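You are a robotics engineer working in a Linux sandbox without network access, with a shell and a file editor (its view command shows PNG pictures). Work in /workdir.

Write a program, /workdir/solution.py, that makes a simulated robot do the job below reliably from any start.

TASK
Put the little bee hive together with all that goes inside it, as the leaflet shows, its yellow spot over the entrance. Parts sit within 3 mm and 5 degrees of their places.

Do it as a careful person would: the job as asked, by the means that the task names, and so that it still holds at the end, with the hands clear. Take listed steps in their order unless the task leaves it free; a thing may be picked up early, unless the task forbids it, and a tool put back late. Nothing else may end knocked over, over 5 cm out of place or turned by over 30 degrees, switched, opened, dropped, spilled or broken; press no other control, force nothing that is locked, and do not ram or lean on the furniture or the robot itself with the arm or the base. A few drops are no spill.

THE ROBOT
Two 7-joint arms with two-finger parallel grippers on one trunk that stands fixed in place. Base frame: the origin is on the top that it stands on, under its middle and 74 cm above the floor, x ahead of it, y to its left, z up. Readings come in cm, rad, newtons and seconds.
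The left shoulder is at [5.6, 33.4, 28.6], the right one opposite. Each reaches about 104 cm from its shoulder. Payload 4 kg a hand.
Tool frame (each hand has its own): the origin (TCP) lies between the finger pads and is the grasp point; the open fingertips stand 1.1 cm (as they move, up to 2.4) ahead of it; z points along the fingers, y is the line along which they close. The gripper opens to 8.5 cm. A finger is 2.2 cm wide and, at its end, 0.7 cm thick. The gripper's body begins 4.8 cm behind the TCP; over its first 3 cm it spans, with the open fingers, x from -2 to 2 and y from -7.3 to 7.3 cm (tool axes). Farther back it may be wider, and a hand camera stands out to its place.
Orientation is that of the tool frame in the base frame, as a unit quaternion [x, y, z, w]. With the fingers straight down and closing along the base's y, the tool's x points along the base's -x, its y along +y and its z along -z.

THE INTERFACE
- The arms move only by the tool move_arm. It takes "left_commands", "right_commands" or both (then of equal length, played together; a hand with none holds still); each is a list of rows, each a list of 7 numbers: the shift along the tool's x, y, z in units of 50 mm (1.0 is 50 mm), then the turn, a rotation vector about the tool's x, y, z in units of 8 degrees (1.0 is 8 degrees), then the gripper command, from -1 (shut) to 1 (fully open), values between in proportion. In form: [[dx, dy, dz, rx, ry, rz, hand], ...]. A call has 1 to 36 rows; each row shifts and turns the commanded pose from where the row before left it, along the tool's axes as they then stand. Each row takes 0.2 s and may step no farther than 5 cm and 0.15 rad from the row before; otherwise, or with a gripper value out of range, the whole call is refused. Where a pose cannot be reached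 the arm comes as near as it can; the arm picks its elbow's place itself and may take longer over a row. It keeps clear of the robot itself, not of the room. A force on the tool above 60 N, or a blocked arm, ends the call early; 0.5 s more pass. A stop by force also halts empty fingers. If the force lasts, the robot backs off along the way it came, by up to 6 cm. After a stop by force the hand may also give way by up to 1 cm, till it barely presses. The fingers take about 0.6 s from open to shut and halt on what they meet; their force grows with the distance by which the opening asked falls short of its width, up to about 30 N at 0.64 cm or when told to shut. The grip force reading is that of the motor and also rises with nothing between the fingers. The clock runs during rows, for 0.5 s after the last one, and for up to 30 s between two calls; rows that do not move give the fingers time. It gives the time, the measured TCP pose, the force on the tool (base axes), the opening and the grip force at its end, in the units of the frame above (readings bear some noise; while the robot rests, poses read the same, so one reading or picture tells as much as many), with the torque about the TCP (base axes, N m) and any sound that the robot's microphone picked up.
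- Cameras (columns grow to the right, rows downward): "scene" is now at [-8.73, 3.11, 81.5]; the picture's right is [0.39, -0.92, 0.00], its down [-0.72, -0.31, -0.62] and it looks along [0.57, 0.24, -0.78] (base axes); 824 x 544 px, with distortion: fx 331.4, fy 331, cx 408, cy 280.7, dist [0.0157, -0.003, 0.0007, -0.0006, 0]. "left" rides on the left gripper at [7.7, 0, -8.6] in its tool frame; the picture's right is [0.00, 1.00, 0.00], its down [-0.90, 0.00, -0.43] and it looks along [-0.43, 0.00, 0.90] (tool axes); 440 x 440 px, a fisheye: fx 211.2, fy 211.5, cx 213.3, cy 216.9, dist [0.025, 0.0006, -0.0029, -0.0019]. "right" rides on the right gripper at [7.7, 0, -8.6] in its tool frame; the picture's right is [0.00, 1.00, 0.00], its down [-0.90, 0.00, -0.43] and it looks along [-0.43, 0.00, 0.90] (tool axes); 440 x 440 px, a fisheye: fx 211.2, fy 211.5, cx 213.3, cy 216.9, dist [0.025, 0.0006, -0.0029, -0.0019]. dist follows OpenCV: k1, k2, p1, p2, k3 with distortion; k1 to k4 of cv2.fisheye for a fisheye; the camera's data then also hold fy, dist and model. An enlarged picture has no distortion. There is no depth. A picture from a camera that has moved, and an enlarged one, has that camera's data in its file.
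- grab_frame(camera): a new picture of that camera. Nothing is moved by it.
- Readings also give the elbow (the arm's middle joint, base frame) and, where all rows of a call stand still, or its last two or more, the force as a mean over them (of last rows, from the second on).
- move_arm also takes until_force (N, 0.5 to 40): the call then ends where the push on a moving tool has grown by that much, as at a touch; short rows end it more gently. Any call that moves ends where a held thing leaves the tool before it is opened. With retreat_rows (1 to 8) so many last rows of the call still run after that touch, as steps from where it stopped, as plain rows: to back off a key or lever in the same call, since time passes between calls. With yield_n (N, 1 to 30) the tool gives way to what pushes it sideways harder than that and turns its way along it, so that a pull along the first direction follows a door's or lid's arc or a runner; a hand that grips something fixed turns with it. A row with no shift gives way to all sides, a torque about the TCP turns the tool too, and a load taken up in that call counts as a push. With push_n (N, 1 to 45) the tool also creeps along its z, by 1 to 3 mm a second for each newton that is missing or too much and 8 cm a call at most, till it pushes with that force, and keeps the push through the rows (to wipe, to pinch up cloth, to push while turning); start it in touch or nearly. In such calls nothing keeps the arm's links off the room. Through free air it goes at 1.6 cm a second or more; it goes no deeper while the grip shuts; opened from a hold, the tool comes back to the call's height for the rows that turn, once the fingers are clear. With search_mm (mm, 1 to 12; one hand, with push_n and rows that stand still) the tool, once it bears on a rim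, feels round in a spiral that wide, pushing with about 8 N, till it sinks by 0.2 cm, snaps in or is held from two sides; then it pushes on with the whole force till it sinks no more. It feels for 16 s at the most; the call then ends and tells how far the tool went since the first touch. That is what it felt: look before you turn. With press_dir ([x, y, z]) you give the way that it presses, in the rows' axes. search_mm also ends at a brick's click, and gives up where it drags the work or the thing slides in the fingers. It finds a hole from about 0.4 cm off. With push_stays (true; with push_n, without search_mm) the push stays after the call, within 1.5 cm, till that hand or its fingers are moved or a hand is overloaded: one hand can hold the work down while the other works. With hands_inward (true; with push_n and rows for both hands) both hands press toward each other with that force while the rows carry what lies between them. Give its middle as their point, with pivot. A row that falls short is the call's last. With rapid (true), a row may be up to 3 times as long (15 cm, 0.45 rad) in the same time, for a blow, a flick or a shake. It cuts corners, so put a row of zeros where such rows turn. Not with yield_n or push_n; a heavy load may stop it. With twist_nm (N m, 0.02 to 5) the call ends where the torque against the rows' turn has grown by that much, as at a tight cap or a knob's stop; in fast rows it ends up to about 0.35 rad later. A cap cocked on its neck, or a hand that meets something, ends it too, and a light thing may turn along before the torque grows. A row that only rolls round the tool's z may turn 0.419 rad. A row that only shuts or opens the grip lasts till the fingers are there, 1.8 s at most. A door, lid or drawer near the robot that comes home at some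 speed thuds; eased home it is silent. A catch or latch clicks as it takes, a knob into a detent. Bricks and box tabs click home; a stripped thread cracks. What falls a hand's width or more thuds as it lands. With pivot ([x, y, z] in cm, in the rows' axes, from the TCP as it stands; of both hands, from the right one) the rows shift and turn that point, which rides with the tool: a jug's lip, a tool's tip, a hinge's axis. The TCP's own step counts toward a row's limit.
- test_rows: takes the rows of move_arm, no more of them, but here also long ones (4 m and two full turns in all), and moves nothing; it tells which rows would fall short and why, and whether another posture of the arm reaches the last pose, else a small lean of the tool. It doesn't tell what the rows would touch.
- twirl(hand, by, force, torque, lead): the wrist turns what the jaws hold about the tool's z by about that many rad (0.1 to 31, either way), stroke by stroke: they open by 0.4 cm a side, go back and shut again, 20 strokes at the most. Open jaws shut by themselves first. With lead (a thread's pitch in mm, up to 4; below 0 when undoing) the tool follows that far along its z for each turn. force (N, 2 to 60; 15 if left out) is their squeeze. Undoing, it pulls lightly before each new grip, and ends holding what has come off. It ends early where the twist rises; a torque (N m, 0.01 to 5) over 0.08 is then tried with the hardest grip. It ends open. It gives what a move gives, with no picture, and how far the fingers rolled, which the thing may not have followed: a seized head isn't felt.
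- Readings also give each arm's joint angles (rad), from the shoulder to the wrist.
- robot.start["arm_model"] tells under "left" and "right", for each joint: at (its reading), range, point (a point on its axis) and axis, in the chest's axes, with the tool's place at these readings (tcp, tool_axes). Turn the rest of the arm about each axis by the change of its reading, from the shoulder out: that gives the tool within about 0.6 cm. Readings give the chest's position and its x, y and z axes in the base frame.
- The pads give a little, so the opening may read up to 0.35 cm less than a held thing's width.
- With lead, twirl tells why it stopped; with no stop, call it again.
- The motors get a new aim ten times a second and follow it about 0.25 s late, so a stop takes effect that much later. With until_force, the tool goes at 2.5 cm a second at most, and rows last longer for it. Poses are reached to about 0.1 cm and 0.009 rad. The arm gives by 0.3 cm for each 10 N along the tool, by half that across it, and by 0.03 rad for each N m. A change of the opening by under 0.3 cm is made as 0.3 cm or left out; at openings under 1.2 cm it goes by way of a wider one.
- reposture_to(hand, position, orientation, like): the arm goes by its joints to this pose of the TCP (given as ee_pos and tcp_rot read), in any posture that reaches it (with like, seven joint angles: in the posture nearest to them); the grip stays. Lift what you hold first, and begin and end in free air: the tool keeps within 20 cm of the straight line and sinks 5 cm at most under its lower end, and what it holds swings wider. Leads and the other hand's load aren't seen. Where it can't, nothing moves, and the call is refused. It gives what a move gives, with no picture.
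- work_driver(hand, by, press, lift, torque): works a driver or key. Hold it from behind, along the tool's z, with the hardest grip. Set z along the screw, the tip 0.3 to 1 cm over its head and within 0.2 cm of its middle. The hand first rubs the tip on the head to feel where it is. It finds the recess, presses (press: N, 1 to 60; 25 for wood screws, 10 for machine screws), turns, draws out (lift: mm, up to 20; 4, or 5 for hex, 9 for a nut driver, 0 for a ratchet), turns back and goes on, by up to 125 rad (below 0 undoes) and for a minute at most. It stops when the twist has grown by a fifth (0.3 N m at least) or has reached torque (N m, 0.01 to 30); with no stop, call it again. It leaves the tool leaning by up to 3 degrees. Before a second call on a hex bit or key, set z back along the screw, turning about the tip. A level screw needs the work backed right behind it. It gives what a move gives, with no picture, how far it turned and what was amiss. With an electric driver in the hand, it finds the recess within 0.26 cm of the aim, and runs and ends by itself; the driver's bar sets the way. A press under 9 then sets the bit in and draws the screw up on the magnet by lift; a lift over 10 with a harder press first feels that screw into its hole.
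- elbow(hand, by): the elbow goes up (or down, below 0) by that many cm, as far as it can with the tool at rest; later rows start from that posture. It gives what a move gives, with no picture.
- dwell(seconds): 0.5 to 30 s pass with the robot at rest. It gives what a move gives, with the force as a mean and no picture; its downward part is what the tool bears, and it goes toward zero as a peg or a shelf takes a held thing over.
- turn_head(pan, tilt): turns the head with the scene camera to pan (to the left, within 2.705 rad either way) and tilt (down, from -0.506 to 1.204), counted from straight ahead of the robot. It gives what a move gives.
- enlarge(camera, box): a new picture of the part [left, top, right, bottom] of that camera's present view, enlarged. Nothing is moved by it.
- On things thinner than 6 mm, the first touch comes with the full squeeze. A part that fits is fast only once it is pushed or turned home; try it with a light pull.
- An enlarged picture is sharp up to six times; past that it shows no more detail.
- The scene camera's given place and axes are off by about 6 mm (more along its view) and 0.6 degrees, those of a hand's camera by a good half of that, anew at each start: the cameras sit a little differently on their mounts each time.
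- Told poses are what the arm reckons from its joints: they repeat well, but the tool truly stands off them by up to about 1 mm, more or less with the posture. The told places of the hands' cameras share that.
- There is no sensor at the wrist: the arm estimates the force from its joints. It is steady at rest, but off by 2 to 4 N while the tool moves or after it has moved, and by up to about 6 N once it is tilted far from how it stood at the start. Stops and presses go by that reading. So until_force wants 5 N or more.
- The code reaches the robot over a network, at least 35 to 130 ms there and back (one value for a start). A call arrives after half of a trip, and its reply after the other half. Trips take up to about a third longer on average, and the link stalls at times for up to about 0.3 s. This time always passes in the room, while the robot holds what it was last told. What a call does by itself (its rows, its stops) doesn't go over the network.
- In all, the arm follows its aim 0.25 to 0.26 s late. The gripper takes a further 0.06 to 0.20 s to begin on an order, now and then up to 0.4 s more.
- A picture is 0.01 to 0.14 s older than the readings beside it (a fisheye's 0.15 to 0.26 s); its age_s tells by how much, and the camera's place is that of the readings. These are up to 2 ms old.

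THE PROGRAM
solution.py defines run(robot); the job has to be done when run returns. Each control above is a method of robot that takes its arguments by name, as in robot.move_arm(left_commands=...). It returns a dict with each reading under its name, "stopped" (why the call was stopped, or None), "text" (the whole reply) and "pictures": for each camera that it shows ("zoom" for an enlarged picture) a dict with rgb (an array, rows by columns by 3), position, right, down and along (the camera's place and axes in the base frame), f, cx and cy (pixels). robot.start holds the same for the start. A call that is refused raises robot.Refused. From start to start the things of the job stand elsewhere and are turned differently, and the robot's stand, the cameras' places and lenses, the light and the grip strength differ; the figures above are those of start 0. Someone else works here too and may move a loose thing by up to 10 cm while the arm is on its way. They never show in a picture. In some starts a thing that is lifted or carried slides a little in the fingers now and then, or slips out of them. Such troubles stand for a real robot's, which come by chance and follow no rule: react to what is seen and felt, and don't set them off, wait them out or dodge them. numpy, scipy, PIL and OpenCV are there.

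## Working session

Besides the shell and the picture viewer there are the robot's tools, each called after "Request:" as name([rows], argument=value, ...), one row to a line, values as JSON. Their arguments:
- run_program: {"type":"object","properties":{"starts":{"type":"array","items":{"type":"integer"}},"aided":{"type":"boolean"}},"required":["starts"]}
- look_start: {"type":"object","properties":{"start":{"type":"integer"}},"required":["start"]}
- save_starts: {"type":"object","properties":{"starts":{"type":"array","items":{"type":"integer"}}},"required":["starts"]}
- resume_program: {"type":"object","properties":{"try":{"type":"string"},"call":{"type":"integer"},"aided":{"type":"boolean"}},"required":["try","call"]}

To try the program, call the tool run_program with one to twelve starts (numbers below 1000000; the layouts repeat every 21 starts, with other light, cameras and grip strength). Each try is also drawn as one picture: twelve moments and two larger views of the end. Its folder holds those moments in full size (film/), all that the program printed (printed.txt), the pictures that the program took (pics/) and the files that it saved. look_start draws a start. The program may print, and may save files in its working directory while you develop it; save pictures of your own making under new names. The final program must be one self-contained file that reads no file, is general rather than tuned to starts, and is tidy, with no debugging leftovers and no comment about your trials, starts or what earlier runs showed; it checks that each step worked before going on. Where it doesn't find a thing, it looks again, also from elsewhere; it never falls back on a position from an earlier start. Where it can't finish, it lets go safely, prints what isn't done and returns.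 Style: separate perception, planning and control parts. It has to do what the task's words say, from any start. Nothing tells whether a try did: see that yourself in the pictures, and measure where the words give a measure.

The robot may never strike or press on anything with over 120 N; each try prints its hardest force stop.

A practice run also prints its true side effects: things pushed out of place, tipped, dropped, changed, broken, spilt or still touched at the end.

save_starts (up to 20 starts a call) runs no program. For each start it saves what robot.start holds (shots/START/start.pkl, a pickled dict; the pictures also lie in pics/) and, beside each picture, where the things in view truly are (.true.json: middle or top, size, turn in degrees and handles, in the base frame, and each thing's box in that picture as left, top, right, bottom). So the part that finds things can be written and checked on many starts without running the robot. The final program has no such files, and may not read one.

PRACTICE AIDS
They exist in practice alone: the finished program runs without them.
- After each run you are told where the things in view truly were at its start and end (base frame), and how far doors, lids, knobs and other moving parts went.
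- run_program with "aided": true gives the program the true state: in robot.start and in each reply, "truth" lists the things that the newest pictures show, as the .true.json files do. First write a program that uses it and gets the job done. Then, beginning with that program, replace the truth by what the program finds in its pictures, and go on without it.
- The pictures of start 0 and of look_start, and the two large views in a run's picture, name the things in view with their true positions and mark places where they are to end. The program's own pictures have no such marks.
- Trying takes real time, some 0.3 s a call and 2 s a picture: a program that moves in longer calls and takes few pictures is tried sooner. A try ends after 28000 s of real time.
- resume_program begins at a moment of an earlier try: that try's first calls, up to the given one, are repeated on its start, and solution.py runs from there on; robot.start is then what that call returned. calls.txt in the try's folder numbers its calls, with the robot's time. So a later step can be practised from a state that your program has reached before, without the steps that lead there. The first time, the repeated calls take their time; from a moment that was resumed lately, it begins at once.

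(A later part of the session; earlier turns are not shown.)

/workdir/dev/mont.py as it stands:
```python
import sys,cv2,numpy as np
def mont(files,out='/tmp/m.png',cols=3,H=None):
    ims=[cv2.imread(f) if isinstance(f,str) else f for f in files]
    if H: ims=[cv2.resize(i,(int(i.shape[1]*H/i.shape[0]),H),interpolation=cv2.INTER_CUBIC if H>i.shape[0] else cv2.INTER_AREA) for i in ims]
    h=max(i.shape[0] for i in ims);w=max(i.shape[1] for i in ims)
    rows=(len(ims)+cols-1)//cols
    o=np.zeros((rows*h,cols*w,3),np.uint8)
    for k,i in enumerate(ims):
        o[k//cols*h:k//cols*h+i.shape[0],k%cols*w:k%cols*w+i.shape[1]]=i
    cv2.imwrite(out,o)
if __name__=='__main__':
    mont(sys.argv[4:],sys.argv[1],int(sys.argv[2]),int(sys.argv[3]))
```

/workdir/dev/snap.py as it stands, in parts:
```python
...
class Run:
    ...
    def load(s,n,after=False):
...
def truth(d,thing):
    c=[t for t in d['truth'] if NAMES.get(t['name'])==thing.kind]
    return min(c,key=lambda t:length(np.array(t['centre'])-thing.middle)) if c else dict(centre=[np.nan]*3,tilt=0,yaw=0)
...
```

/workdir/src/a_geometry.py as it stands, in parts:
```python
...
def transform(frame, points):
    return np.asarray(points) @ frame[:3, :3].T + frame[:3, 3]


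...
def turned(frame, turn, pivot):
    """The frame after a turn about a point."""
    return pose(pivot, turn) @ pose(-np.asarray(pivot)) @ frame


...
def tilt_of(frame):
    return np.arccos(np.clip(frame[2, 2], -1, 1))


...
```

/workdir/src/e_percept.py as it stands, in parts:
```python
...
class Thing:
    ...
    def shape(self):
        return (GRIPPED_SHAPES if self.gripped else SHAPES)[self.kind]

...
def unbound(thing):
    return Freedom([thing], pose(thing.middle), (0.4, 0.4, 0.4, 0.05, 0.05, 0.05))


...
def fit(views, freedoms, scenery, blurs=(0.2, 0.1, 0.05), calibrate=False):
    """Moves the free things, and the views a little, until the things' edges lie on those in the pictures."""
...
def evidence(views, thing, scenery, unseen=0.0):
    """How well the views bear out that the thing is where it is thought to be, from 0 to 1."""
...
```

Request:
run_program(starts=[1104,1105,1106,1107,1108,1109], aided=true)

```text
start 1104: the program ran to its end; ended at 1439 s after 633 calls; force stops 0; side effects: hv cell on the floor; picture: runs/023_start1104/film.png
truly, at the start (base frame, cm): entrance block middle [69.5, 13.5, 1.6], turned 90.0 degrees; hive body middle [49.5, -9.0, 5.9], turned 90.0 degrees; wax frame middle [66.5, -21.0, 6.0], turned 90.0 degrees; wax frame middle [66.5, -16.0, 6.0], turned 90.0 degrees; wax frame middle [66.5, -11.0, 6.0], turned 90.0 degrees; wax frame middle [66.5, -6.0, 6.0], turned 90.0 degrees; queen excluder middle [66.5, -1.0, 7.0], turned 90.0 degrees; frame feeder middle [67.0, 34.0, 4.7], turned 90.0 degrees; fondant block middle [68.0, 5.5, 4.3], turned 90.0 degrees; crown board middle [67.0, 50.0, 2.8], turned 90.0 degrees; queen cell plug middle [69.5, 22.0, 3.0], turned 90.0 degrees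; feed hole cork middle [69.5, 27.2, 2.0], turned 90.0 degrees; hive roof middle [50.0, 47.0, 4.5], turned 90.0 degrees; hive leaflet middle [28.2, 25.7, 13.3], turned 96.0 degrees; hive floor middle [53.3, 18.0, 2.7], turned 90.0 degrees; hive board middle [58.0, 18.0, 1.8], turned 90.0 degrees
truly, at the end (base frame, cm): hive body middle [52.0, 18.0, 8.5], turned 90.0 degrees; queen cell plug middle [134.3, 45.0, -72.9], turned 25.0 degrees; hive roof middle [52.0, 18.0, 16.3], turned 89.0 degrees; hive leaflet middle [28.2, 25.7, 13.3], turned 96.0 degrees; hive floor middle [53.3, 18.0, 2.7], turned 90.0 degrees; hive board middle [58.0, 18.0, 1.8], turned 90.0 degrees
The hive is together.
t 1439 pics 319 cpu 547
96 INJECT block 0 at [69.47, 13.56, 9.1]
110 found block [69.37 13.48  1.6 ] [ -0.   -0.  179.9] rr [-0.03 -0.02  0.  ]
286 found frame [66.47 -6.12  5.95] [-0.   0.   0.4] rr [-0.03 -0.02 -0.05]
354 INJECT frame 3 at [66.01, -11.19, 25.19]
372 found frame [ 66.19 -11.03   5.95] [-0.  0. -0.] rr [-0.01 -0.03 -0.05]
489 INJECT frame 26 at [51.91, 11.22, 26.59]
499 found frame [52.   11.18  9.29] [0.  0.  0.2] rr [-0.   -0.12 -0.11]
537 INJECT feeder 15 at [52.02, 24.07, 25.03]
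552 found feeder [51.42 21.93 16.34] [-26.5 -73.4 152.6] 4 err [0.02 0.03 0.04]
629 INJECT fondant 17 at [52.02, 23.57, 24.53]
648 found fondant [53.49 17.3  16.01] [   0.3 -126.3  127.7] rr [-0.01  0.    0.01]
708 handed over fondant
764 INJECT crown 20 at [46.87, 20.34, 21.34]
778 found crown [54.32 24.02 15.75] [-5.9  7.2 -1.4] 9 err [0.02 0.02 0.05]
857 INJECT cork 2 at [69.45, 27.11, 13.32]
872 found cork [69.58 26.96  1.95] [-0. -0. -0.] rr [-0.02  0.06 -0.05]
944 INJECT plug 9 at [69.39, 22.01, 19.44]
1020 found plug [69.63 22.01  2.62] [  0.1 175.6  -2.6] [-64.67 -22.99  75.52]
1020 no plan
1020 shove plug None
1117 found plug [69.6  22.07  2.8 ] [ -0.1 180.    0. ] [-64.7  -22.93  75.7 ]
1117 no plan
1117 shove plug None
1210 found plug [69.62 22.1   2.8 ] [ -0. 180.   0.] [-64.68 -22.9   75.7 ]
1210 no plan
1210 shove plug None
1306 found plug [69.59 22.11  2.8 ] [ -0.1 180.    0. ] [-64.71 -22.89  75.7 ]
1306 no plan
1306 Impasse build_in no plan twice
1306 SKIP plug
1348 INJECT roof 4 at [49.98, 46.95, 23.34]
1371 found roof [50.01 46.93  4.5 ] [  0.   -0.  179.9] rr [-0.09  0.03  0.  ]

start 1105: the program ran to its end; ended at 1657 s after 796 calls; force stops 0; side effects: none; picture: runs/023_start1105/film.png
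truly, at the start (base frame, cm): entrance block middle [69.5, 13.5, 1.6], turned 90.0 degrees; hive body middle [49.5, -9.0, 5.9], turned 90.0 degrees; wax frame middle [66.5, -21.0, 6.0], turned 90.0 degrees; wax frame middle [66.5, -16.0, 6.0], turned 90.0 degrees; wax frame middle [66.5, -11.0, 6.0], turned 90.0 degrees; wax frame middle [66.5, -6.0, 6.0], turned 90.0 degrees; queen excluder middle [66.5, -1.0, 7.0], turned 90.0 degrees; frame feeder middle [67.0, 34.0, 4.7], turned 90.0 degrees; fondant block middle [68.0, 5.5, 4.3], turned 90.0 degrees; crown board middle [67.0, 50.0, 2.8], turned 90.0 degrees; queen cell plug middle [69.5, 22.0, 3.0], turned 90.0 degrees; feed hole cork middle [69.5, 27.2, 2.0], turned 90.0 degrees; hive roof middle [50.0, 47.0, 4.5], turned 90.0 degrees; hive leaflet middle [30.8, 22.1, 13.3], turned 90.0 degrees; hive floor middle [53.3, 18.0, 2.7], turned 90.0 degrees; hive board middle [58.0, 18.0, 1.8], turned 90.0 degrees
truly, at the end (base frame, cm): hive body middle [52.0, 17.9, 8.5], turned 90.0 degrees; wax frame middle [52.0, 16.5, 9.4], turned 90.0 degrees; fondant block middle [52.1, 23.7, 10.7], turned 90.0 degrees; crown board middle [51.9, 18.0, 15.4], turned 90.0 degrees; queen cell plug middle [66.7, 31.5, 2.0], turned -72.0 degrees; feed hole cork middle [52.0, 23.0, 15.7], turned 167.0 degrees; hive roof middle [50.0, 47.0, 4.5], turned 90.0 degrees; hive leaflet middle [30.8, 22.1, 13.3], turned 90.0 degrees; hive floor middle [53.2, 17.9, 2.7], turned 90.0 degrees; hive board middle [58.0, 18.0, 1.8], turned 90.0 degrees
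Stopped: the plug could not be brought to its seat.
Not in place: plug, roof.
t 1657 pics 383 cpu 479
107 INJECT block 6 at [57.76, 13.28, 9.07]
122 found block [59.74 13.37  2.69] [-0.  -3.4  0. ] rr [-0.06 -0.13 -0.11]
205 INJECT body 8 at [44.79, 4.29, 17.18]
225 found body [49.87 -0.64  7.3 ] [8.4 0.  0.5] rr [-0.13 -0.14  0.1 ]
423 INJECT frame 8 at [64.87, -13.69, 27.92]
442 found frame [ 65.42 -19.35   6.43] [ -0.2 166.2  68.5] rr [-0.18 -0.25  0.03]
442 no plan
442 shove frame ('right', array([ 58.22, -18.62,   7.18]), array([ 62.82, -18.62,   7.18]))
493 found frame [ 67.   -19.23   5.83] [-140.7    0.1   -0.1] rr [-0.2  -0.03 -0.17]
513 Setback pick the part is not where it was
535 found frame [ 67.   -19.59   6.02] [45.6  0.6 -0.1] rr [-0.2  -0.39  0.02]
614 handed over frame
642 lower failed frame [ 0.05 -0.05  0.57] tilt 0.9 turn 0.1
681 Setback pick the part is not where it was
700 found frame [ 66.25 -22.88   5.88] [20.6 -0.  -0.2] rr [-0.25 -0.18 -0.02]
734 INJECT frame 25 at [57.05, -2.82, 28.87]
745 found frame [49.9   2.72  3.42] [ 83.5 -58.  -83.7] rr [-0.1  -0.18 -0.08]
808 handed over frame
855 INJECT feeder 10 at [59.5, 28.76, 25.06]
870 found feeder [62.05 30.72  4.65] [ -0.  -0. 178.] rr [-0.05 -0.08 -0.05]
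945 INJECT fondant 1 at [67.67, 5.37, 15.92]
969 found fondant [67.92  5.1   4.3 ] [  -0.   -0. -179.] rr [-0.08 -0.2  -0.  ]
1010 found fondant [67.21  5.89  4.3 ] [   0.     0.  -179.5] rr [-0.09 -0.31 -0.  ]
1095 INJECT crown 24 at [45.73, 17.84, 21.32]
1115 found crown [51.29 17.73 15.85] [ 0.1 -4.3  0.2] rr [-0.11 -0.07  0.05]
1192 INJECT cork 8 at [68.9, 26.89, 23.21]
1211 found cork [69.44 29.6   2.42] [-72.4  68.3  71.4] rr [-0.06 -0.1  -0.08]
1295 INJECT plug 7 at [69.39, 21.96, 25.24]
1306 found plug [69.46 21.71  2.8 ] [-0.  0.  0.] rr [-0.14 -0.19 -0.2 ]
1343 Setback lower the part sits badly in the fingers
1370 found plug [69.43 21.85  2.8 ] [-0.  0.  0.] rr [-0.07 -0.05 -0.2 ]
1410 Setback lower the part sits badly in the fingers
1439 found plug [69.5  21.82  2.8 ] [ 0.  0. -0.] rr [-0.1  -0.08 -0.2 ]
1479 Setback lower the part sits badly in the fingers
1493 found plug [66.58 31.49  1.87] [-10.3  87.6  10.6] rr [-0.02 -0.01 -0.13]
1542 Setback grasp the part is not between the fingers
1580 found plug [66.57 31.5   1.86] [-11.6  88.8  11.7] rr [-0.13  0.   -0.14]
1627 Setback grasp the part is not between the fingers
1636 Impasse build_in the plug could not be brought to its seat
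1636 SKIP plug

start 1106: the program ran to its end; ended at 950 s after 527 calls; force stops 0; side effects: none; picture: runs/023_start1106/film.png
truly, at the start (base frame, cm): entrance block middle [69.5, 13.5, 1.6], turned 90.0 degrees; hive body middle [49.5, -9.0, 5.9], turned 90.0 degrees; wax frame middle [66.5, -21.0, 6.0], turned 90.0 degrees; wax frame middle [66.5, -16.0, 6.0], turned 90.0 degrees; wax frame middle [66.5, -11.0, 6.0], turned 90.0 degrees; wax frame middle [66.5, -6.0, 6.0], turned 90.0 degrees; queen excluder middle [66.5, -1.0, 7.0], turned 90.0 degrees; frame feeder middle [67.0, 34.0, 4.7], turned 90.0 degrees; fondant block middle [68.0, 5.5, 4.3], turned 90.0 degrees; crown board middle [67.0, 50.0, 2.8], turned 90.0 degrees; queen cell plug middle [69.5, 22.0, 3.0], turned 90.0 degrees; feed hole cork middle [69.5, 27.2, 2.0], turned 90.0 degrees; hive roof middle [50.0, 47.0, 4.5], turned 90.0 degrees; hive floor middle [53.2, 18.0, 2.7], turned 90.0 degrees; hive board middle [58.0, 18.0, 1.8], turned 90.0 degrees; hive leaflet middle [27.4, 23.6, 13.3], turned 94.0 degrees
truly, at the end (base frame, cm): hive body middle [52.0, 18.0, 8.5], turned 90.0 degrees; hive roof middle [52.0, 18.0, 16.4], turned 90.0 degrees; hive leaflet middle [27.4, 23.6, 13.3], turned 94.0 degrees; hive floor middle [53.3, 18.0, 2.7], turned 90.0 degrees; hive board middle [58.0, 18.0, 1.8], turned 90.0 degrees
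The hive is together.
t 950 pics 268 cpu 319
98 INJECT block 9 at [57.84, 13.58, 8.56]
112 found block [57.66 13.82  3.47] [ -2.7 -20.9 171.4] rr [ 0.06 -0.08 -0.03]
192 INJECT body 8 at [45.01, 4.52, 17.16]
204 found body [50.13 -0.34  7.25] [ 8.6 -0.1 -0.4] rr [ 0.13 -0.04  0.05]
326 found frame [64.33 -2.23  8.32] [0.  0.1 0.1] rr [ 0.03 -0.03 -0.08]
525 INJECT feeder 17 at [51.9, 23.82, 24.73]
535 found feeder [51.92 24.94 15.23] [  -0.5  -90.1 -155.7] rr [ 0.02 -0.06  0.03]
610 INJECT fondant 20 at [51.81, 23.88, 24.49]
624 found fondant [51.98 23.94 10.69] [   0.2    0.9 -178.1] rr [-0.02 -0.06 -0.01]
658 INJECT crown 23 at [45.86, 17.95, 21.37]
672 found crown [52.04 18.4  15.4 ] [-0.1  0.   0.2] 0 err [0.04 0.   0.  ]
737 INJECT cork 6 at [69.53, 27.06, 22.62]
747 found cork [69.69 26.86  1.95] [-0. -0. -0.] rr [-0.01 -0.14 -0.05]
823 INJECT plug 20 at [51.94, 15.27, 22.8]
838 found plug [51.95 15.17 14.66] [-0.2  0.2  0. ] rr [-0.05 -0.13 -0.04]
871 INJECT roof 22 at [52.15, 17.93, 27.69]
886 found roof [51.92 18.98 18.29] [-13.7   0.2  -0.1] rr [ 0.02 -0.12 -0.11]

start 1107: the program ran to its end; ended at 976 s after 443 calls; force stops 0; side effects: none; picture: runs/023_start1107/film.png
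truly, at the start (base frame, cm): entrance block middle [69.5, 13.5, 1.6], turned 90.0 degrees; hive body middle [49.5, -9.0, 5.9], turned 90.0 degrees; wax frame middle [66.5, -21.0, 6.0], turned 90.0 degrees; wax frame middle [66.5, -16.0, 6.0], turned 90.0 degrees; wax frame middle [66.5, -11.0, 6.0], turned 90.0 degrees; wax frame middle [66.5, -6.0, 6.0], turned 90.0 degrees; queen excluder middle [66.5, -1.0, 7.0], turned 90.0 degrees; frame feeder middle [67.0, 34.0, 4.7], turned 90.0 degrees; fondant block middle [68.0, 5.5, 4.3], turned 90.0 degrees; crown board middle [67.0, 50.0, 2.8], turned 90.0 degrees; queen cell plug middle [69.5, 22.0, 3.0], turned 90.0 degrees; feed hole cork middle [69.5, 27.2, 2.0], turned 90.0 degrees; hive roof middle [50.0, 47.0, 4.5], turned 90.0 degrees; hive leaflet middle [30.0, 21.2, 13.3], turned 91.0 degrees; hive floor middle [53.2, 18.0, 2.7], turned 90.0 degrees; hive board middle [58.0, 18.0, 1.8], turned 90.0 degrees
truly, at the end (base frame, cm): hive body middle [52.0, 18.0, 8.5], turned 90.0 degrees; wax frame middle [51.9, 11.3, 9.4], turned -90.0 degrees; wax frame middle [52.0, 13.9, 9.4], turned 90.0 degrees; wax frame middle [52.0, 16.6, 9.4], turned 89.0 degrees; wax frame middle [52.0, 19.4, 9.4], turned 90.0 degrees; queen excluder middle [52.1, 21.1, 8.2], turned 90.0 degrees; frame feeder middle [52.1, 24.1, 10.7], turned 90.0 degrees; fondant block middle [75.7, 20.5, 2.1], turned -180.0 degrees; crown board middle [67.0, 50.0, 2.8], turned 90.0 degrees; queen cell plug middle [69.5, 22.1, 3.0], turned 94.0 degrees; feed hole cork middle [69.5, 27.2, 2.0], turned 90.0 degrees; hive roof middle [50.0, 47.0, 4.5], turned 90.0 degrees; hive leaflet middle [30.1, 21.1, 13.3], turned 91.0 degrees; hive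 floor middle [53.3, 18.0, 2.7], turned 90.0 degrees; hive board middle [58.0, 18.0, 1.8], turned 90.0 degrees
Stopped: the fondant is nowhere to be seen.
Not in place: fondant, crown, cork, plug, roof.
t 976 pics 220 cpu 329
106 INJECT block 5 at [58.67, 13.59, 9.09]
120 found block [64.46 13.37  1.6 ] [  5.7 179.9  -0. ] rr [ 0.06 -0.03 -0.  ]
195 handed over block
242 INJECT body 12 at [45.89, 14.81, 17.14]
262 found body [51.24 12.07  8.98] [ 0.   4.2 -0.3] rr [-0.06  0.07 -0.02]
443 found frame [ 66.32 -10.98   5.95] [-0.  -0.   0.6] rr [-0.08  0.02 -0.05]
560 INJECT frame 14 at [59.28, -4.81, 27.7]
571 found frame [55.35  0.03  2.23] [ 58.3 -87.  -94.2] 9 err [0.05 0.03 0.03]
638 handed over frame
688 INJECT feeder 8 at [63.14, 31.36, 25.12]
703 found feeder [66.49 33.5   4.65] [  0.   -0.  179.5] rr [-0.01  0.   -0.05]
779 INJECT fondant 12 at [58.84, 15.73, 24.53]
955 Impasse search the fondant is nowhere to be seen
955 SKIP fondant

start 1108: the program ran to its end; ended at 1022 s after 484 calls; force stops 0; side effects: none; picture: runs/023_start1108/film.png
truly, at the start (base frame, cm): entrance block middle [74.5, 8.5, 1.6], turned 90.0 degrees; hive body middle [54.5, -14.0, 5.9], turned 90.0 degrees; wax frame middle [71.5, -26.0, 6.0], turned 90.0 degrees; wax frame middle [71.5, -21.0, 6.0], turned 90.0 degrees; wax frame middle [71.5, -16.0, 6.0], turned 90.0 degrees; wax frame middle [71.5, -11.0, 6.0], turned 90.0 degrees; queen excluder middle [71.5, -6.0, 7.0], turned 90.0 degrees; frame feeder middle [72.0, 29.0, 4.7], turned 90.0 degrees; fondant block middle [73.0, 0.5, 4.3], turned 90.0 degrees; crown board middle [72.0, 45.0, 2.8], turned 90.0 degrees; queen cell plug middle [74.5, 17.0, 3.0], turned 90.0 degrees; feed hole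 cork middle [74.5, 22.2, 2.0], turned 90.0 degrees; hive roof middle [55.0, 42.0, 4.5], turned 90.0 degrees; hive leaflet middle [35.1, 25.7, 13.3], turned 94.0 degrees; hive floor middle [58.3, 13.0, 2.7], turned 90.0 degrees; hive board middle [63.0, 13.0, 1.8], turned 90.0 degrees
truly, at the end (base frame, cm): entrance block middle [62.8, 8.5, 2.8], turned 90.0 degrees; hive body middle [56.9, 13.0, 8.5], turned 90.0 degrees; wax frame middle [57.0, 6.2, 9.4], turned 90.0 degrees; wax frame middle [56.9, 9.0, 9.4], turned 91.0 degrees; wax frame middle [56.9, 11.7, 9.4], turned 90.0 degrees; wax frame middle [56.9, 14.4, 9.4], turned 90.0 degrees; queen excluder middle [56.9, 16.1, 8.2], turned 90.0 degrees; frame feeder middle [56.8, 19.0, 10.7], turned 90.0 degrees; fondant block middle [57.0, 18.8, 10.7], turned 90.0 degrees; crown board middle [69.8, 23.7, 7.3], turned 89.0 degrees; queen cell plug middle [74.5, 17.0, 3.0], turned 90.0 degrees; feed hole cork middle [74.5, 22.2, 2.0], turned 90.0 degrees; hive roof middle [55.0, 42.0, 4.5], turned 90.0 degrees; hive leaflet middle [35.1, 25.7, 13.3], turned 94.0 degrees; hive floor middle [58.3, 13.0, 2.7], turned 90.0 degrees; hive board middle [63.0, 13.0, 1.8], turned 90.0 degrees
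Stopped: no plan twice.
Not in place: crown, cork, plug, roof.
t 1022 pics 234 cpu 337
97 INJECT block 6 at [62.78, 9.07, 9.3]
110 found block [65.25  8.2   2.77] [-0.4 -4.8 -1.6] rr [-0.05 -0.1  -0.03]
187 INJECT body 13 at [51.03, 11.44, 17.19]
200 found body [56.67  8.76  8.99] [-0.   4.1 -1.2] rr [-0.03 -0.14  0.09]
272 Setback grasp the part is not between the fingers
290 found excluder [71.43 -6.16  6.95] [-0.  0. -0.] rr [-0.07 -0.16 -0.05]
361 INJECT frame 1 at [70.98, -11.05, 19.47]
370 found frame [ 71.7  -11.1    5.95] [-0.   0.   0.4] rr [-0.1  -0.1  -0.05]
523 INJECT frame 18 at [59.44, 0.22, 27.88]
538 found frame [60.99 -2.62  5.95] [-0.   0.   0.6] rr [-0.11 -0.12 -0.05]
612 INJECT feeder 17 at [56.77, 18.76, 24.73]
631 found feeder [56.7  19.96 15.19] [-61.2   0.4   0.1] rr [-0.1  -0.04 -0.01]
711 INJECT fondant 4 at [72.22, 0.32, 23.86]
721 found fondant [72.85  0.23  4.3 ] [0.  0.  2.6] rr [-0.05 -0.17 -0.  ]
803 INJECT crown 17 at [54.71, 21.14, 21.35]
816 found crown [67.05 17.68  7.55] [ 146.     0.4 -104.9] rr [-0.05 -0.02 -0.05]
816 no plan
816 shove crown ('left', array([61.23, 28.48,  5.75]), array([63.53, 24.5 ,  5.75]))
871 found crown [69.86 15.31  7.3 ] [ 1.1 90.  -1.1] rr [-0.14 -0.09 -0.  ]
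871 no plan
871 shove crown ('right', array([69.86,  2.89,  3.51]), array([69.86, 16.49,  3.51]))
942 found crown [69.74 27.73  7.3 ] [-0.2 90.   0.2] rr [-0.16 -0.07  0.  ]
942 no plan
942 shove crown ('left', array([69.74, 39.46,  5.77]), array([69.74, 34.86,  5.77]))
1002 found crown [69.67 23.62  7.3 ] [126.5  -1.6 126.5] rr [-0.13 -0.08 -0.  ]
1002 no plan
1002 Impasse build_in no plan twice
1002 SKIP crown

start 1109: the program ran to its end; ended at 1766 s after 911 calls; force stops 0; side effects: none; picture: runs/023_start1109/film.png
truly, at the start (base frame, cm): entrance block middle [69.5, 8.5, 1.6], turned 90.0 degrees; hive body middle [49.5, -14.0, 5.9], turned 90.0 degrees; wax frame middle [66.5, -26.0, 6.0], turned 90.0 degrees; wax frame middle [66.5, -21.0, 6.0], turned 90.0 degrees; wax frame middle [66.5, -16.0, 6.0], turned 90.0 degrees; wax frame middle [66.5, -11.0, 6.0], turned 90.0 degrees; queen excluder middle [66.5, -6.0, 7.0], turned 90.0 degrees; frame feeder middle [67.0, 29.0, 4.7], turned 90.0 degrees; fondant block middle [68.0, 0.5, 4.3], turned 90.0 degrees; crown board middle [67.0, 45.0, 2.8], turned 90.0 degrees; queen cell plug middle [69.5, 17.0, 3.0], turned 90.0 degrees; feed hole cork middle [69.5, 22.2, 2.0], turned 90.0 degrees; hive roof middle [50.0, 42.0, 4.5], turned 90.0 degrees; hive leaflet middle [30.8, 21.5, 13.3], turned 89.0 degrees; hive floor middle [53.3, 13.0, 2.7], turned 90.0 degrees; hive board middle [58.0, 13.0, 1.8], turned 90.0 degrees
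truly, at the end (base frame, cm): entrance block middle [57.9, 8.6, 2.8], turned 89.0 degrees; hive body middle [52.0, 13.1, 8.5], turned 90.0 degrees; wax frame middle [66.5, -26.0, 6.0], turned 90.0 degrees; wax frame middle [66.5, -21.0, 6.0], turned 90.0 degrees; wax frame middle [51.8, 11.7, 10.1], turned 90.0 degrees; wax frame middle [65.2, -11.0, 6.0], turned 91.0 degrees; queen excluder middle [51.2, -3.9, 1.1], turned 122.0 degrees; frame feeder middle [67.0, 29.0, 4.7], turned 90.0 degrees; fondant block middle [68.0, 0.5, 4.3], turned 90.0 degrees; crown board middle [67.0, 45.0, 2.8], turned 90.0 degrees; queen cell plug middle [69.5, 17.0, 3.0], turned 90.0 degrees; feed hole cork middle [69.5, 22.2, 2.0], turned 90.0 degrees; hive roof middle [50.0, 42.0, 4.5], turned 90.0 degrees; hive leaflet middle [30.8, 21.5, 13.3], turned 89.0 degrees; hive floor middle [53.3, 13.1, 2.7], turned 90.0 degrees; hive board middle [58.0, 13.0, 1.8], turned 90.0 degrees
Stopped: the frame could not be brought to its seat.
Not in place: frame, frame, frame, feeder, fondant, crown, cork, plug, roof.
t 1766 pics 410 cpu 420
98 INJECT block 2 at [66.34, 8.59, 9.04]
112 found block [68.67  8.39  1.6 ] [ 0.  -0.   0.3] rr [-0.03 -0.01 -0.  ]
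202 INJECT body 15 at [46.18, 13.01, 17.15]
215 found body [51.96 13.12  8.52] [   0.4 -180.     0. ] rr [-0.04  0.02  0.02]
282 handed over body
332 INJECT excluder 12 at [58.85, 4.99, 29.36]
351 found excluder [51.22 -3.9   0.9 ] [ 69.9 -67.2 -67.4] rr [ 0.02  0.   -0.2 ]
351 no plan
351 shove excluder None
384 found excluder [51.2  -3.89  0.93] [ 70.1 -67.2 -67.6] rr [ 0.    0.01 -0.17]
384 no plan
384 shove excluder None
417 found excluder [51.17 -3.87  0.93] [ 70.2 -67.1 -67.6] rr [-0.03  0.03 -0.17]
417 no plan
417 shove excluder None
450 found excluder [51.21 -3.87  0.93] [ 70.2 -67.2 -67.6] rr [ 0.01  0.03 -0.17]
450 no plan
450 Impasse build_in no plan twice
450 SKIP excluder
500 lower failed frame [-0.07  0.1   0.69] tilt 0.5 turn 0.0
521 lower failed frame [ 0.09 -0.07  0.67] tilt 0.0 turn 0.1
542 lower failed frame [0.01 0.08 0.68] tilt 0.5 turn 0.1
564 lower failed frame [-0.11  0.08  0.67] tilt 0.1 turn 0.5
585 lower failed frame [0.02 0.06 0.68] tilt 0.4 turn 0.0
605 lower failed frame [-0.08 -0.    0.68] tilt 0.1 turn 0.1
610 Setback insert the part does not go in
634 found frame [ 66.54 -10.92   5.95] [-0.   0.   0.1] rr [-0.06  0.08 -0.05]
687 lower failed frame [0.04 0.02 0.69] tilt 0.2 turn 0.1
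709 lower failed frame [0.04 0.01 0.68] tilt 0.1 turn 0.3
732 lower failed frame [-0.    0.13  0.68] tilt 0.0 turn 0.2
751 lower failed frame [-0.01  0.    0.69] tilt 0.0 turn 0.3
771 lower failed frame [0.07 0.08 0.69] tilt 0.1 turn 0.2
793 lower failed frame [-0.02  0.07  0.69] tilt 0.0 turn 0.3
799 Setback insert the part does not go in
825 found frame [ 66.48 -10.89   5.95] [-0.   0.  -0.1] rr [-0.02  0.11 -0.05]
874 lower failed frame [-0.01  0.01  0.68] tilt 0.4 turn 0.1
893 lower failed frame [-0.05 -0.03  0.68] tilt 0.1 turn 0.2
916 lower failed frame [-0.    0.11  0.67] tilt 0.3 turn 0.2
936 lower failed frame [-0.04  0.05  0.68] tilt 0.2 turn 0.1
958 lower failed frame [-0.11 -0.02  0.68] tilt 0.1 turn 0.1
```

```bash
cd /workdir; cat > /tmp/fl.py <<'EOF'
exec(open('/workdir/dev/snap.py').read().split("if __name__")[0])
for run in sorted(glob.glob('/workdir/runs/0[12][359]_start1???')):
    R=Run(run.split('/')[-1])
    for n,d in enumerate(R.snaps):
        if d['name']=='recover' and d['result'] and d['things'][d['thing']][0] in sys.argv[1:]:
            sc,V,t,d=R.load(n,True);t.settled=False;fit(V,[unbound(t)],sc.things);p=t.pose;T=truth(d,t);E=[]
            if run.endswith('1109') and d['t']>300: continue
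            for ax in (0*X,X,Y,Z):
                t.pose=turned(p,p[:3,:3]@ax*np.pi,transform(p,t.shape.middle));E.append(evidence(V,t,sc.things))
            print(run[-4:],n,t.kind,'tilt %.0f yaw %.0f'%(np.degrees(tilt_of(p)),np.degrees(np.arctan2(p[1,0],p[0,0]))),'true',T['tilt'],T['yaw'],np.array(E).round(3).tolist(),flush=True)
EOF
OMP_NUM_THREADS=1 python3 /tmp/fl.py body crown block feeder
```

```text
1008 6 block tilt 1 yaw -179 true 0 91.0 [0.862, 0.697, 0.706, 0.851]
1008 17 body tilt 0 yaw -0 true 0 90.0 [0.851, 0.763, 0.839, 0.704]
1008 70 feeder tilt 0 yaw 180 true 0 90.0 [0.788, 0.659, 0.654, 0.785]
1008 78 crown tilt 0 yaw 1 true 0 91.0 [0.861, 0.78, 0.779, 0.791]
1010 6 block tilt 2 yaw 1 true 0 91.0 [0.827, 0.675, 0.674, 0.831]
1010 73 feeder tilt 0 yaw -3 true 0 87.0 [0.765, 0.633, 0.639, 0.756]
1010 74 feeder tilt 0 yaw -3 true 0 87.0 [0.795, 0.735, 0.725, 0.79]
1013 6 block tilt 0 yaw 180 true 0 90.0 [0.884, 0.656, 0.66, 0.882]
1016 6 block tilt 91 yaw -174 true 90 90.0 [0.9, 0.688, 0.686, 0.897]
1016 21 body tilt 13 yaw -1 true 13 89.0 [0.83, 0.746, 0.813, 0.698]
1016 65 feeder tilt 0 yaw -180 true 0 90.0 [0.884, 0.795, 0.787, 0.883]
1016 87 crown tilt 4 yaw 1 true 4 91.0 [0.903, 0.806, 0.804, 0.801]
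1100 6 block tilt 2 yaw -179 true 0 91.0 [0.921, 0.722, 0.726, 0.919]
1100 66 feeder tilt 0 yaw -180 true 0 90.0 [0.873, 0.782, 0.778, 0.872]
1100 88 crown tilt 0 yaw 0 true 0 90.0 [0.903, 0.811, 0.81, 0.816]
1101 6 block tilt 2 yaw -179 true 0 90.0 [0.894, 0.696, 0.697, 0.89]
1101 59 feeder tilt 90 yaw -168 true 90 -53.0 [0.843, 0.702, 0.706, 0.839]
1101 83 crown tilt 0 yaw 0 true 0 90.0 [0.87, 0.786, 0.784, 0.795]
1102 6 block tilt 2 yaw -179 true 0 90.0 [0.956, 0.767, 0.768, 0.953]
1102 92 feeder tilt 0 yaw 180 true 0 89.0 [0.905, 0.872, 0.87, 0.901]
1102 107 crown tilt 4 yaw -0 true 4 90.0 [0.915, 0.847, 0.845, 0.811]
1103 6 block tilt 14 yaw -1 true 14 90.0 [0.879, 0.732, 0.734, 0.883]
1104 6 block tilt 1 yaw 180 true 0 90.0 [0.927, 0.715, 0.718, 0.924]
1104 64 feeder tilt 54 yaw 164 true 54 90.0 [0.801, 0.697, 0.708, 0.8]
1104 88 crown tilt 9 yaw -2 true 9 89.0 [0.9, 0.808, 0.808, 0.816]
1105 6 block tilt 2 yaw 0 true 0 90.0 [0.905, 0.694, 0.698, 0.904]
1105 17 body tilt 8 yaw 0 true 8 91.0 [0.86, 0.743, 0.84, 0.711]
1105 85 feeder tilt 0 yaw 178 true 0 88.0 [0.893, 0.861, 0.857, 0.893]
1105 111 crown tilt 4 yaw 0 true 4 90.0 [0.905, 0.821, 0.819, 0.811]
1106 6 block tilt 14 yaw 173 true 14 83.0 [0.896, 0.738, 0.744, 0.882]
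1106 17 body tilt 9 yaw -0 true 8 89.0 [0.843, 0.727, 0.817, 0.678]
1106 67 feeder tilt 60 yaw 180 true 60 90.0 [0.789, 0.693, 0.689, 0.783]
1106 82 crown tilt 0 yaw 0 true 0 90.0 [0.909, 0.801, 0.799, 0.811]
1107 6 block tilt 176 yaw 176 true 180 86.0 [0.841, 0.72, 0.724, 0.842]
1107 19 body tilt 4 yaw -0 true 4 90.0 [0.835, 0.732, 0.819, 0.676]
1107 75 feeder tilt 0 yaw 180 true 0 89.0 [0.863, 0.768, 0.764, 0.862]
1108 6 block tilt 4 yaw -1 true 0 88.0 [0.874, 0.7, 0.699, 0.879]
1108 17 body tilt 4 yaw -1 true 4 89.0 [0.846, 0.735, 0.827, 0.677]
1108 75 feeder tilt 61 yaw -0 true 61 90.0 [0.796, 0.672, 0.671, 0.796]
1108 97 crown tilt 109 yaw 0 true 72 90.0 [0.839, 0.821, 0.816, 0.835]
1108 98 crown tilt 90 yaw -90 true 90 89.0 [0.704, 0.679, 0.677, 0.704]
1108 99 crown tilt 91 yaw -170 true 90 90.0 [0.688, 0.626, 0.621, 0.689]
1108 100 crown tilt 90 yaw 102 true 90 89.0 [0.78, 0.751, 0.753, 0.78]
1109 6 block tilt 3 yaw 0 true 0 90.0 [0.908, 0.697, 0.697, 0.912]
1109 17 body tilt 180 yaw -180 true 0 90.0 [0.82, 0.661, 0.811, 0.719]
```

```bash
cd /workdir; awk '$1>1440' runs/023_start1105/log.txt | cut -c1-200 | grep -v "refresh"; awk '$1>775' runs/023_start1107/log.txt | cut -c1-200
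```

```text
1456.9   #147 confirm True plug [69.4  21.77  2.8 ] [ 0.  0. -0.] moved [-0.1  -0.05 -0.  ] ev 0.89 [0.89, 0.0]  true [69.6, 21.9, 3.0] y87.0 t0 err [-0.2  -0.13 -0.2 ] cpu 0.6
1461.6    feel True [-0.03 -0.03 -0.06] F [-0.4 -1.2  0.7]
1461.6   #148 confirm True plug [69.45 21.8   2.8 ] [ 0.  0. -0.] moved [ 0.05  0.03 -0.  ] ev 0.90 [0.9, 0.0]  true [69.6, 21.9, 3.0] y87.0 t0 err [-0.15 -0.1  -0.2 ] cpu 0.7
1464.3  grasped 2.29 27.9 F [ 1.5 -1.   3.4]
1464.3  > carry
1465.7    feel True [-0.02 -0.06  0.04] F [-1.3  1.  -0.7]
1470.9   #149 measure True plug [51.99 15.08 20.07] [ 1.2  0.3 -0.2] moved [0.11 0.05 0.41] ev 0.64 [0.64, 0.77, 0.58] hive 0.89 true [52.0, 15.2, 20.0] y86.0 t6 err [-0.01 -0.12  0.07] cpu 1.8
1470.9    held miss [0.15 0.04 5.38] tilt 1.1 turn 0.0 true [ 0.12 -0.05  5.25]
1475.2    feel True [0.04 0.   0.01] F [-1.  -0.1  4.2]
1475.2   #150 measure True plug [51.91 15.06 18.04] [ 0.9  0.4 -0.8] moved [0.03 0.   0.03] ev 0.67 [0.64, 0.83, 0.64] hive 0.89 true [52.0, 15.1, 17.9] y86.0 t5 err [-0.09 -0.04  0.14] cpu 1.9
1475.2    held miss [ 0.06 -0.03  3.34] tilt 0.9 turn 0.0 true [ 0.11 -0.15  3.15]
1478.6    settle [-0.04  0.06  0.03] 0.007
1478.6  align True
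1478.6 !! Setback lower the part sits badly in the fingers
1478.6  > put_down
1478.6  > carry
1480.1    feel True [ 0.04 -0.02  0.01] F [ 1.5 -1.5 -0.9]
1482.6    stop: stopped in row 11 (left hand): the held thing left the tool; the commanded pose is now the [[-2.2, 0.3, 0.8]]
1482.6 !! heard: thud
1482.6 !! Setback go the part slipped out
1482.6  > back_off
1485.3  > search
1493.0   #151 recover True plug [66.58 31.49  1.87] [-10.3  87.6  10.6] moved [-2.34  9.81 -3.17] ev 0.85 [0.91, 0.89, 0.78, 0.0]  true [66.6, 31.5, 2.0] y-76.0 t90 err [-0.02 -0.01 -0.13] cpu 12.4
1493.0 !! found plug [66.58 31.49  1.87] [-10.3  87.6  10.6] rr [-0.02 -0.01 -0.13]
1493.0  plan left [ 0. -2. 13.] [-37. -27. -75.] w 1.2 open 3.2 TAKER [54.14  1.6  24.83] [ 40.   2. -64.] [ 0. -8. -0.]
1493.0  > pick
1512.2   #153 confirm True plug [66.5  31.42  1.86] [-10.8  89.1  10.9] moved [-0.08 -0.07 -0.01] ev 0.79 [0.83, 0.0, 0.75, 0.0]  true [66.6, 31.5, 2.0] y-76.0 t90 err [-0.1  -0.08 -0.14] cpu 1.2
1518.5    feel True [ 0.04 -0.06 -0.03] F [ 0.2 -0.4  2.9]
1518.5   #154 confirm True plug [66.51 31.42  1.89] [-10.9  89.2  10.9] moved [0.01 0.   0.03] ev 0.84 [0.84, 0.0]  true [66.6, 31.5, 2.0] y-76.0 t90 err [-0.09 -0.08 -0.11] cpu 0.7
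1520.7  grasped 1.24 27.4 F [ 0.3 -0.3  2.8]
1520.7  > hand_over
1520.7  > carry
1522.3    feel True [ 0.07 -0.01  0.03] F [ 1.2 -0.5 -0.1]
1535.1   #155 measure True plug [54.75  0.02 24.3 ] [ 38.9  31.5 -58.5] moved [-0.17 -0.03  0.16] ev 0.80 [0.79, 0.79, 0.84] hive 0.93 true [54.9, 0.1, 24.3] y-161.0 t48 err [-0.15 -0.08 -0.  ] cpu 1.
1542.2    feel True [0.04 0.02 0.01] F [-0.8  1.5 -0.5]
1542.2   #156 confirm True plug [54.68 -0.11 24.33] [ 34.3  39.8 -76.2] moved [-0.06 -0.13  0.04] ev 0.86 [0.8, 0.92]  true [54.9, 0.1, 24.3] y-161.0 t48 err [-0.22 -0.21  0.03] cpu 0.7
1542.2 !! Setback grasp the part is not between the fingers
1542.2  > back_off
1552.1  > put_down
1552.1  > carry
1553.5    feel True [ 0.06 -0.05  0.06] F [ 0.6 -1.9 -0.6]
1563.8    feel True [0.01 0.06 0.09] F [-1.4 -1.5  2.5]
1563.8  > let_go
1566.9  > search
1580.2   #157 recover True plug [66.57 31.5   1.86] [-11.6  88.8  11.7] moved [-0.15  0.17 -0.16] ev 0.81 [0.86, 0.85, 0.74, 0.0]  true [66.7, 31.5, 2.0] y-75.0 t90 err [-0.13  0.   -0.14] cpu 11.9
1580.2 !! found plug [66.57 31.5   1.86] [-11.6  88.8  11.7] rr [-0.13  0.   -0.14]
1580.2  plan left [ 0. -1. 15.] [-37. -27. -75.] w 1.2 open 3.2 TAKER [54.14  1.6  24.83] [ 40.   2. -64.] [-0. -8. -0.]
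1580.2  > pick
1597.2   #159 confirm True plug [66.53 31.4   1.85] [-11.8  89.3  11.8] moved [-0.03 -0.1  -0.01] ev 0.78 [0.82, 0.0, 0.76, 0.0]  true [66.7, 31.5, 2.0] y-75.0 t90 err [-0.17 -0.1  -0.15] cpu 1.1
1603.2    feel True [-0.   -0.03  0.02] F [-0.4  1.   2.5]
1603.2   #160 confirm True plug [66.56 31.38  1.87] [-11.8  89.2  11.9] moved [ 0.02 -0.03  0.02] ev 0.82 [0.82, 0.0]  true [66.7, 31.5, 2.0] y-75.0 t90 err [-0.14 -0.12 -0.13] cpu 0.6
1605.2  grasped 1.24 27.6 F [-0.2  1.2  2.9]
1605.2  > hand_over
1605.2  > carry
1606.6    feel True [0.02 0.01 0.  ] F [-2.1 -0.1  0.5]
1619.5   #161 measure True plug [54.86 -0.09 24.18] [ 38.8  31.5 -58.4] moved [-0.14 -0.09  0.19] ev 0.82 [0.81, 0.78, 0.86] hive 0.93 true [54.9, 0.0, 24.2] y-162.0 t48 err [-0.04 -0.09 -0.02] cpu 1.
1626.7    feel True [-0.02  0.03 -0.  ] F [-0.3  0.   0.3]
1626.7   #162 confirm True plug [54.79 -0.21 24.23] [ 34.2  39.7 -76.3] moved [-0.07 -0.13  0.04] ev 0.83 [0.77, 0.89]  true [54.9, 0.0, 24.2] y-162.0 t48 err [-0.11 -0.21  0.03] cpu 0.7
1626.7 !! Setback grasp the part is not between the fingers
1626.7  > back_off
1636.2 !! Impasse build_in the plug could not be brought to its seat
1636.2 !! SKIP plug
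1636.2  > put_down
1636.2  > carry
1637.7    feel True [-0.02  0.03  0.02] F [ 1.  -2.4 -1.2]
1648.4    feel True [0.03 0.02 0.11] F [-0.9 -0.6  1.9]
1648.4  > let_go
 779.3 !! INJECT fondant 12 at [58.84, 15.73, 24.53]
 779.3 !! Setback go the part slipped out
 779.3  > back_off
 781.5  > search
 797.8   #86 recover False fondant [59.08 15.74 17.93] [ 0.1 -0.1 -0.2] moved [0. 0. 0.] ev 0.15 [0.16, 0.13, 0.13, 0.16]  true [75.7, 20.5, 2.1] y-180.0 t98 err [-16.62  -4.76  15.83] cpu 13.4
 820.4   #87 recover False fondant [59.08 15.74 17.93] [ 0.1 -0.1 -0.2] moved [0. 0. 0.] ev 0.16 [0.18, 0.14, 0.19, 0.15, 0.16, 0.16]  true [75.7, 20.5, 2.1] y-180.0 t98 err [-16.62  -4.76  15.83] cpu
 857.2   #88 recover False fondant [59.08 15.74 17.93] [ 0.1 -0.1 -0.2] moved [0. 0. 0.] ev 0.22 [0.25, 0.26, 0.17, 0.19]  true [75.7, 20.5, 2.1] y-180.0 t98 err [-16.62  -4.76  15.83] cpu 18.1
 890.0   #89 recover False fondant [59.08 15.74 17.93] [ 0.1 -0.1 -0.2] moved [0. 0. 0.] ev 0.22 [0.25, 0.26, 0.16, 0.2]  true [75.7, 20.5, 2.1] y-180.0 t98 err [-16.62  -4.76  15.83] cpu 16.8
 921.2   #90 recover False fondant [59.08 15.74 17.93] [ 0.1 -0.1 -0.2] moved [0. 0. 0.] ev 0.17 [0.0, 0.0, 0.18, 0.16]  true [75.7, 20.5, 2.1] y-180.0 t98 err [-16.62  -4.76  15.83] cpu 15.2
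 955.0   #91 recover False fondant [59.08 15.74 17.93] [ 0.1 -0.1 -0.2] moved [0. 0. 0.] ev 0.11 [0.0, 0.0, 0.11, 0.0]  true [75.7, 20.5, 2.1] y-180.0 t98 err [-16.62  -4.76  15.83] cpu 15.2
 955.0 !! Impasse search the fondant is nowhere to be seen
 955.0 !! SKIP fondant
```

```bash
cd /workdir; cat > /tmp/fd.py <<'EOF'
exec(open('/workdir/dev/snap.py').read().split("if __name__")[0])
R=Run('023_start1107');ims=[]
for n in (87,88):
    sc,V,t,d=R.load(n);print(d['args'][0]);ims+=[v.rgb[...,::-1] for v in V[-4:]]
mont(ims,'/tmp/m.png',4,380)
EOF
OMP_NUM_THREADS=1 python3 /tmp/fd.py
```

```text
(array([42.08, -1.26]), array([76.08, 32.74]))
(array([ 41.92, -13.92]), array([78.98, 28.08]))
```

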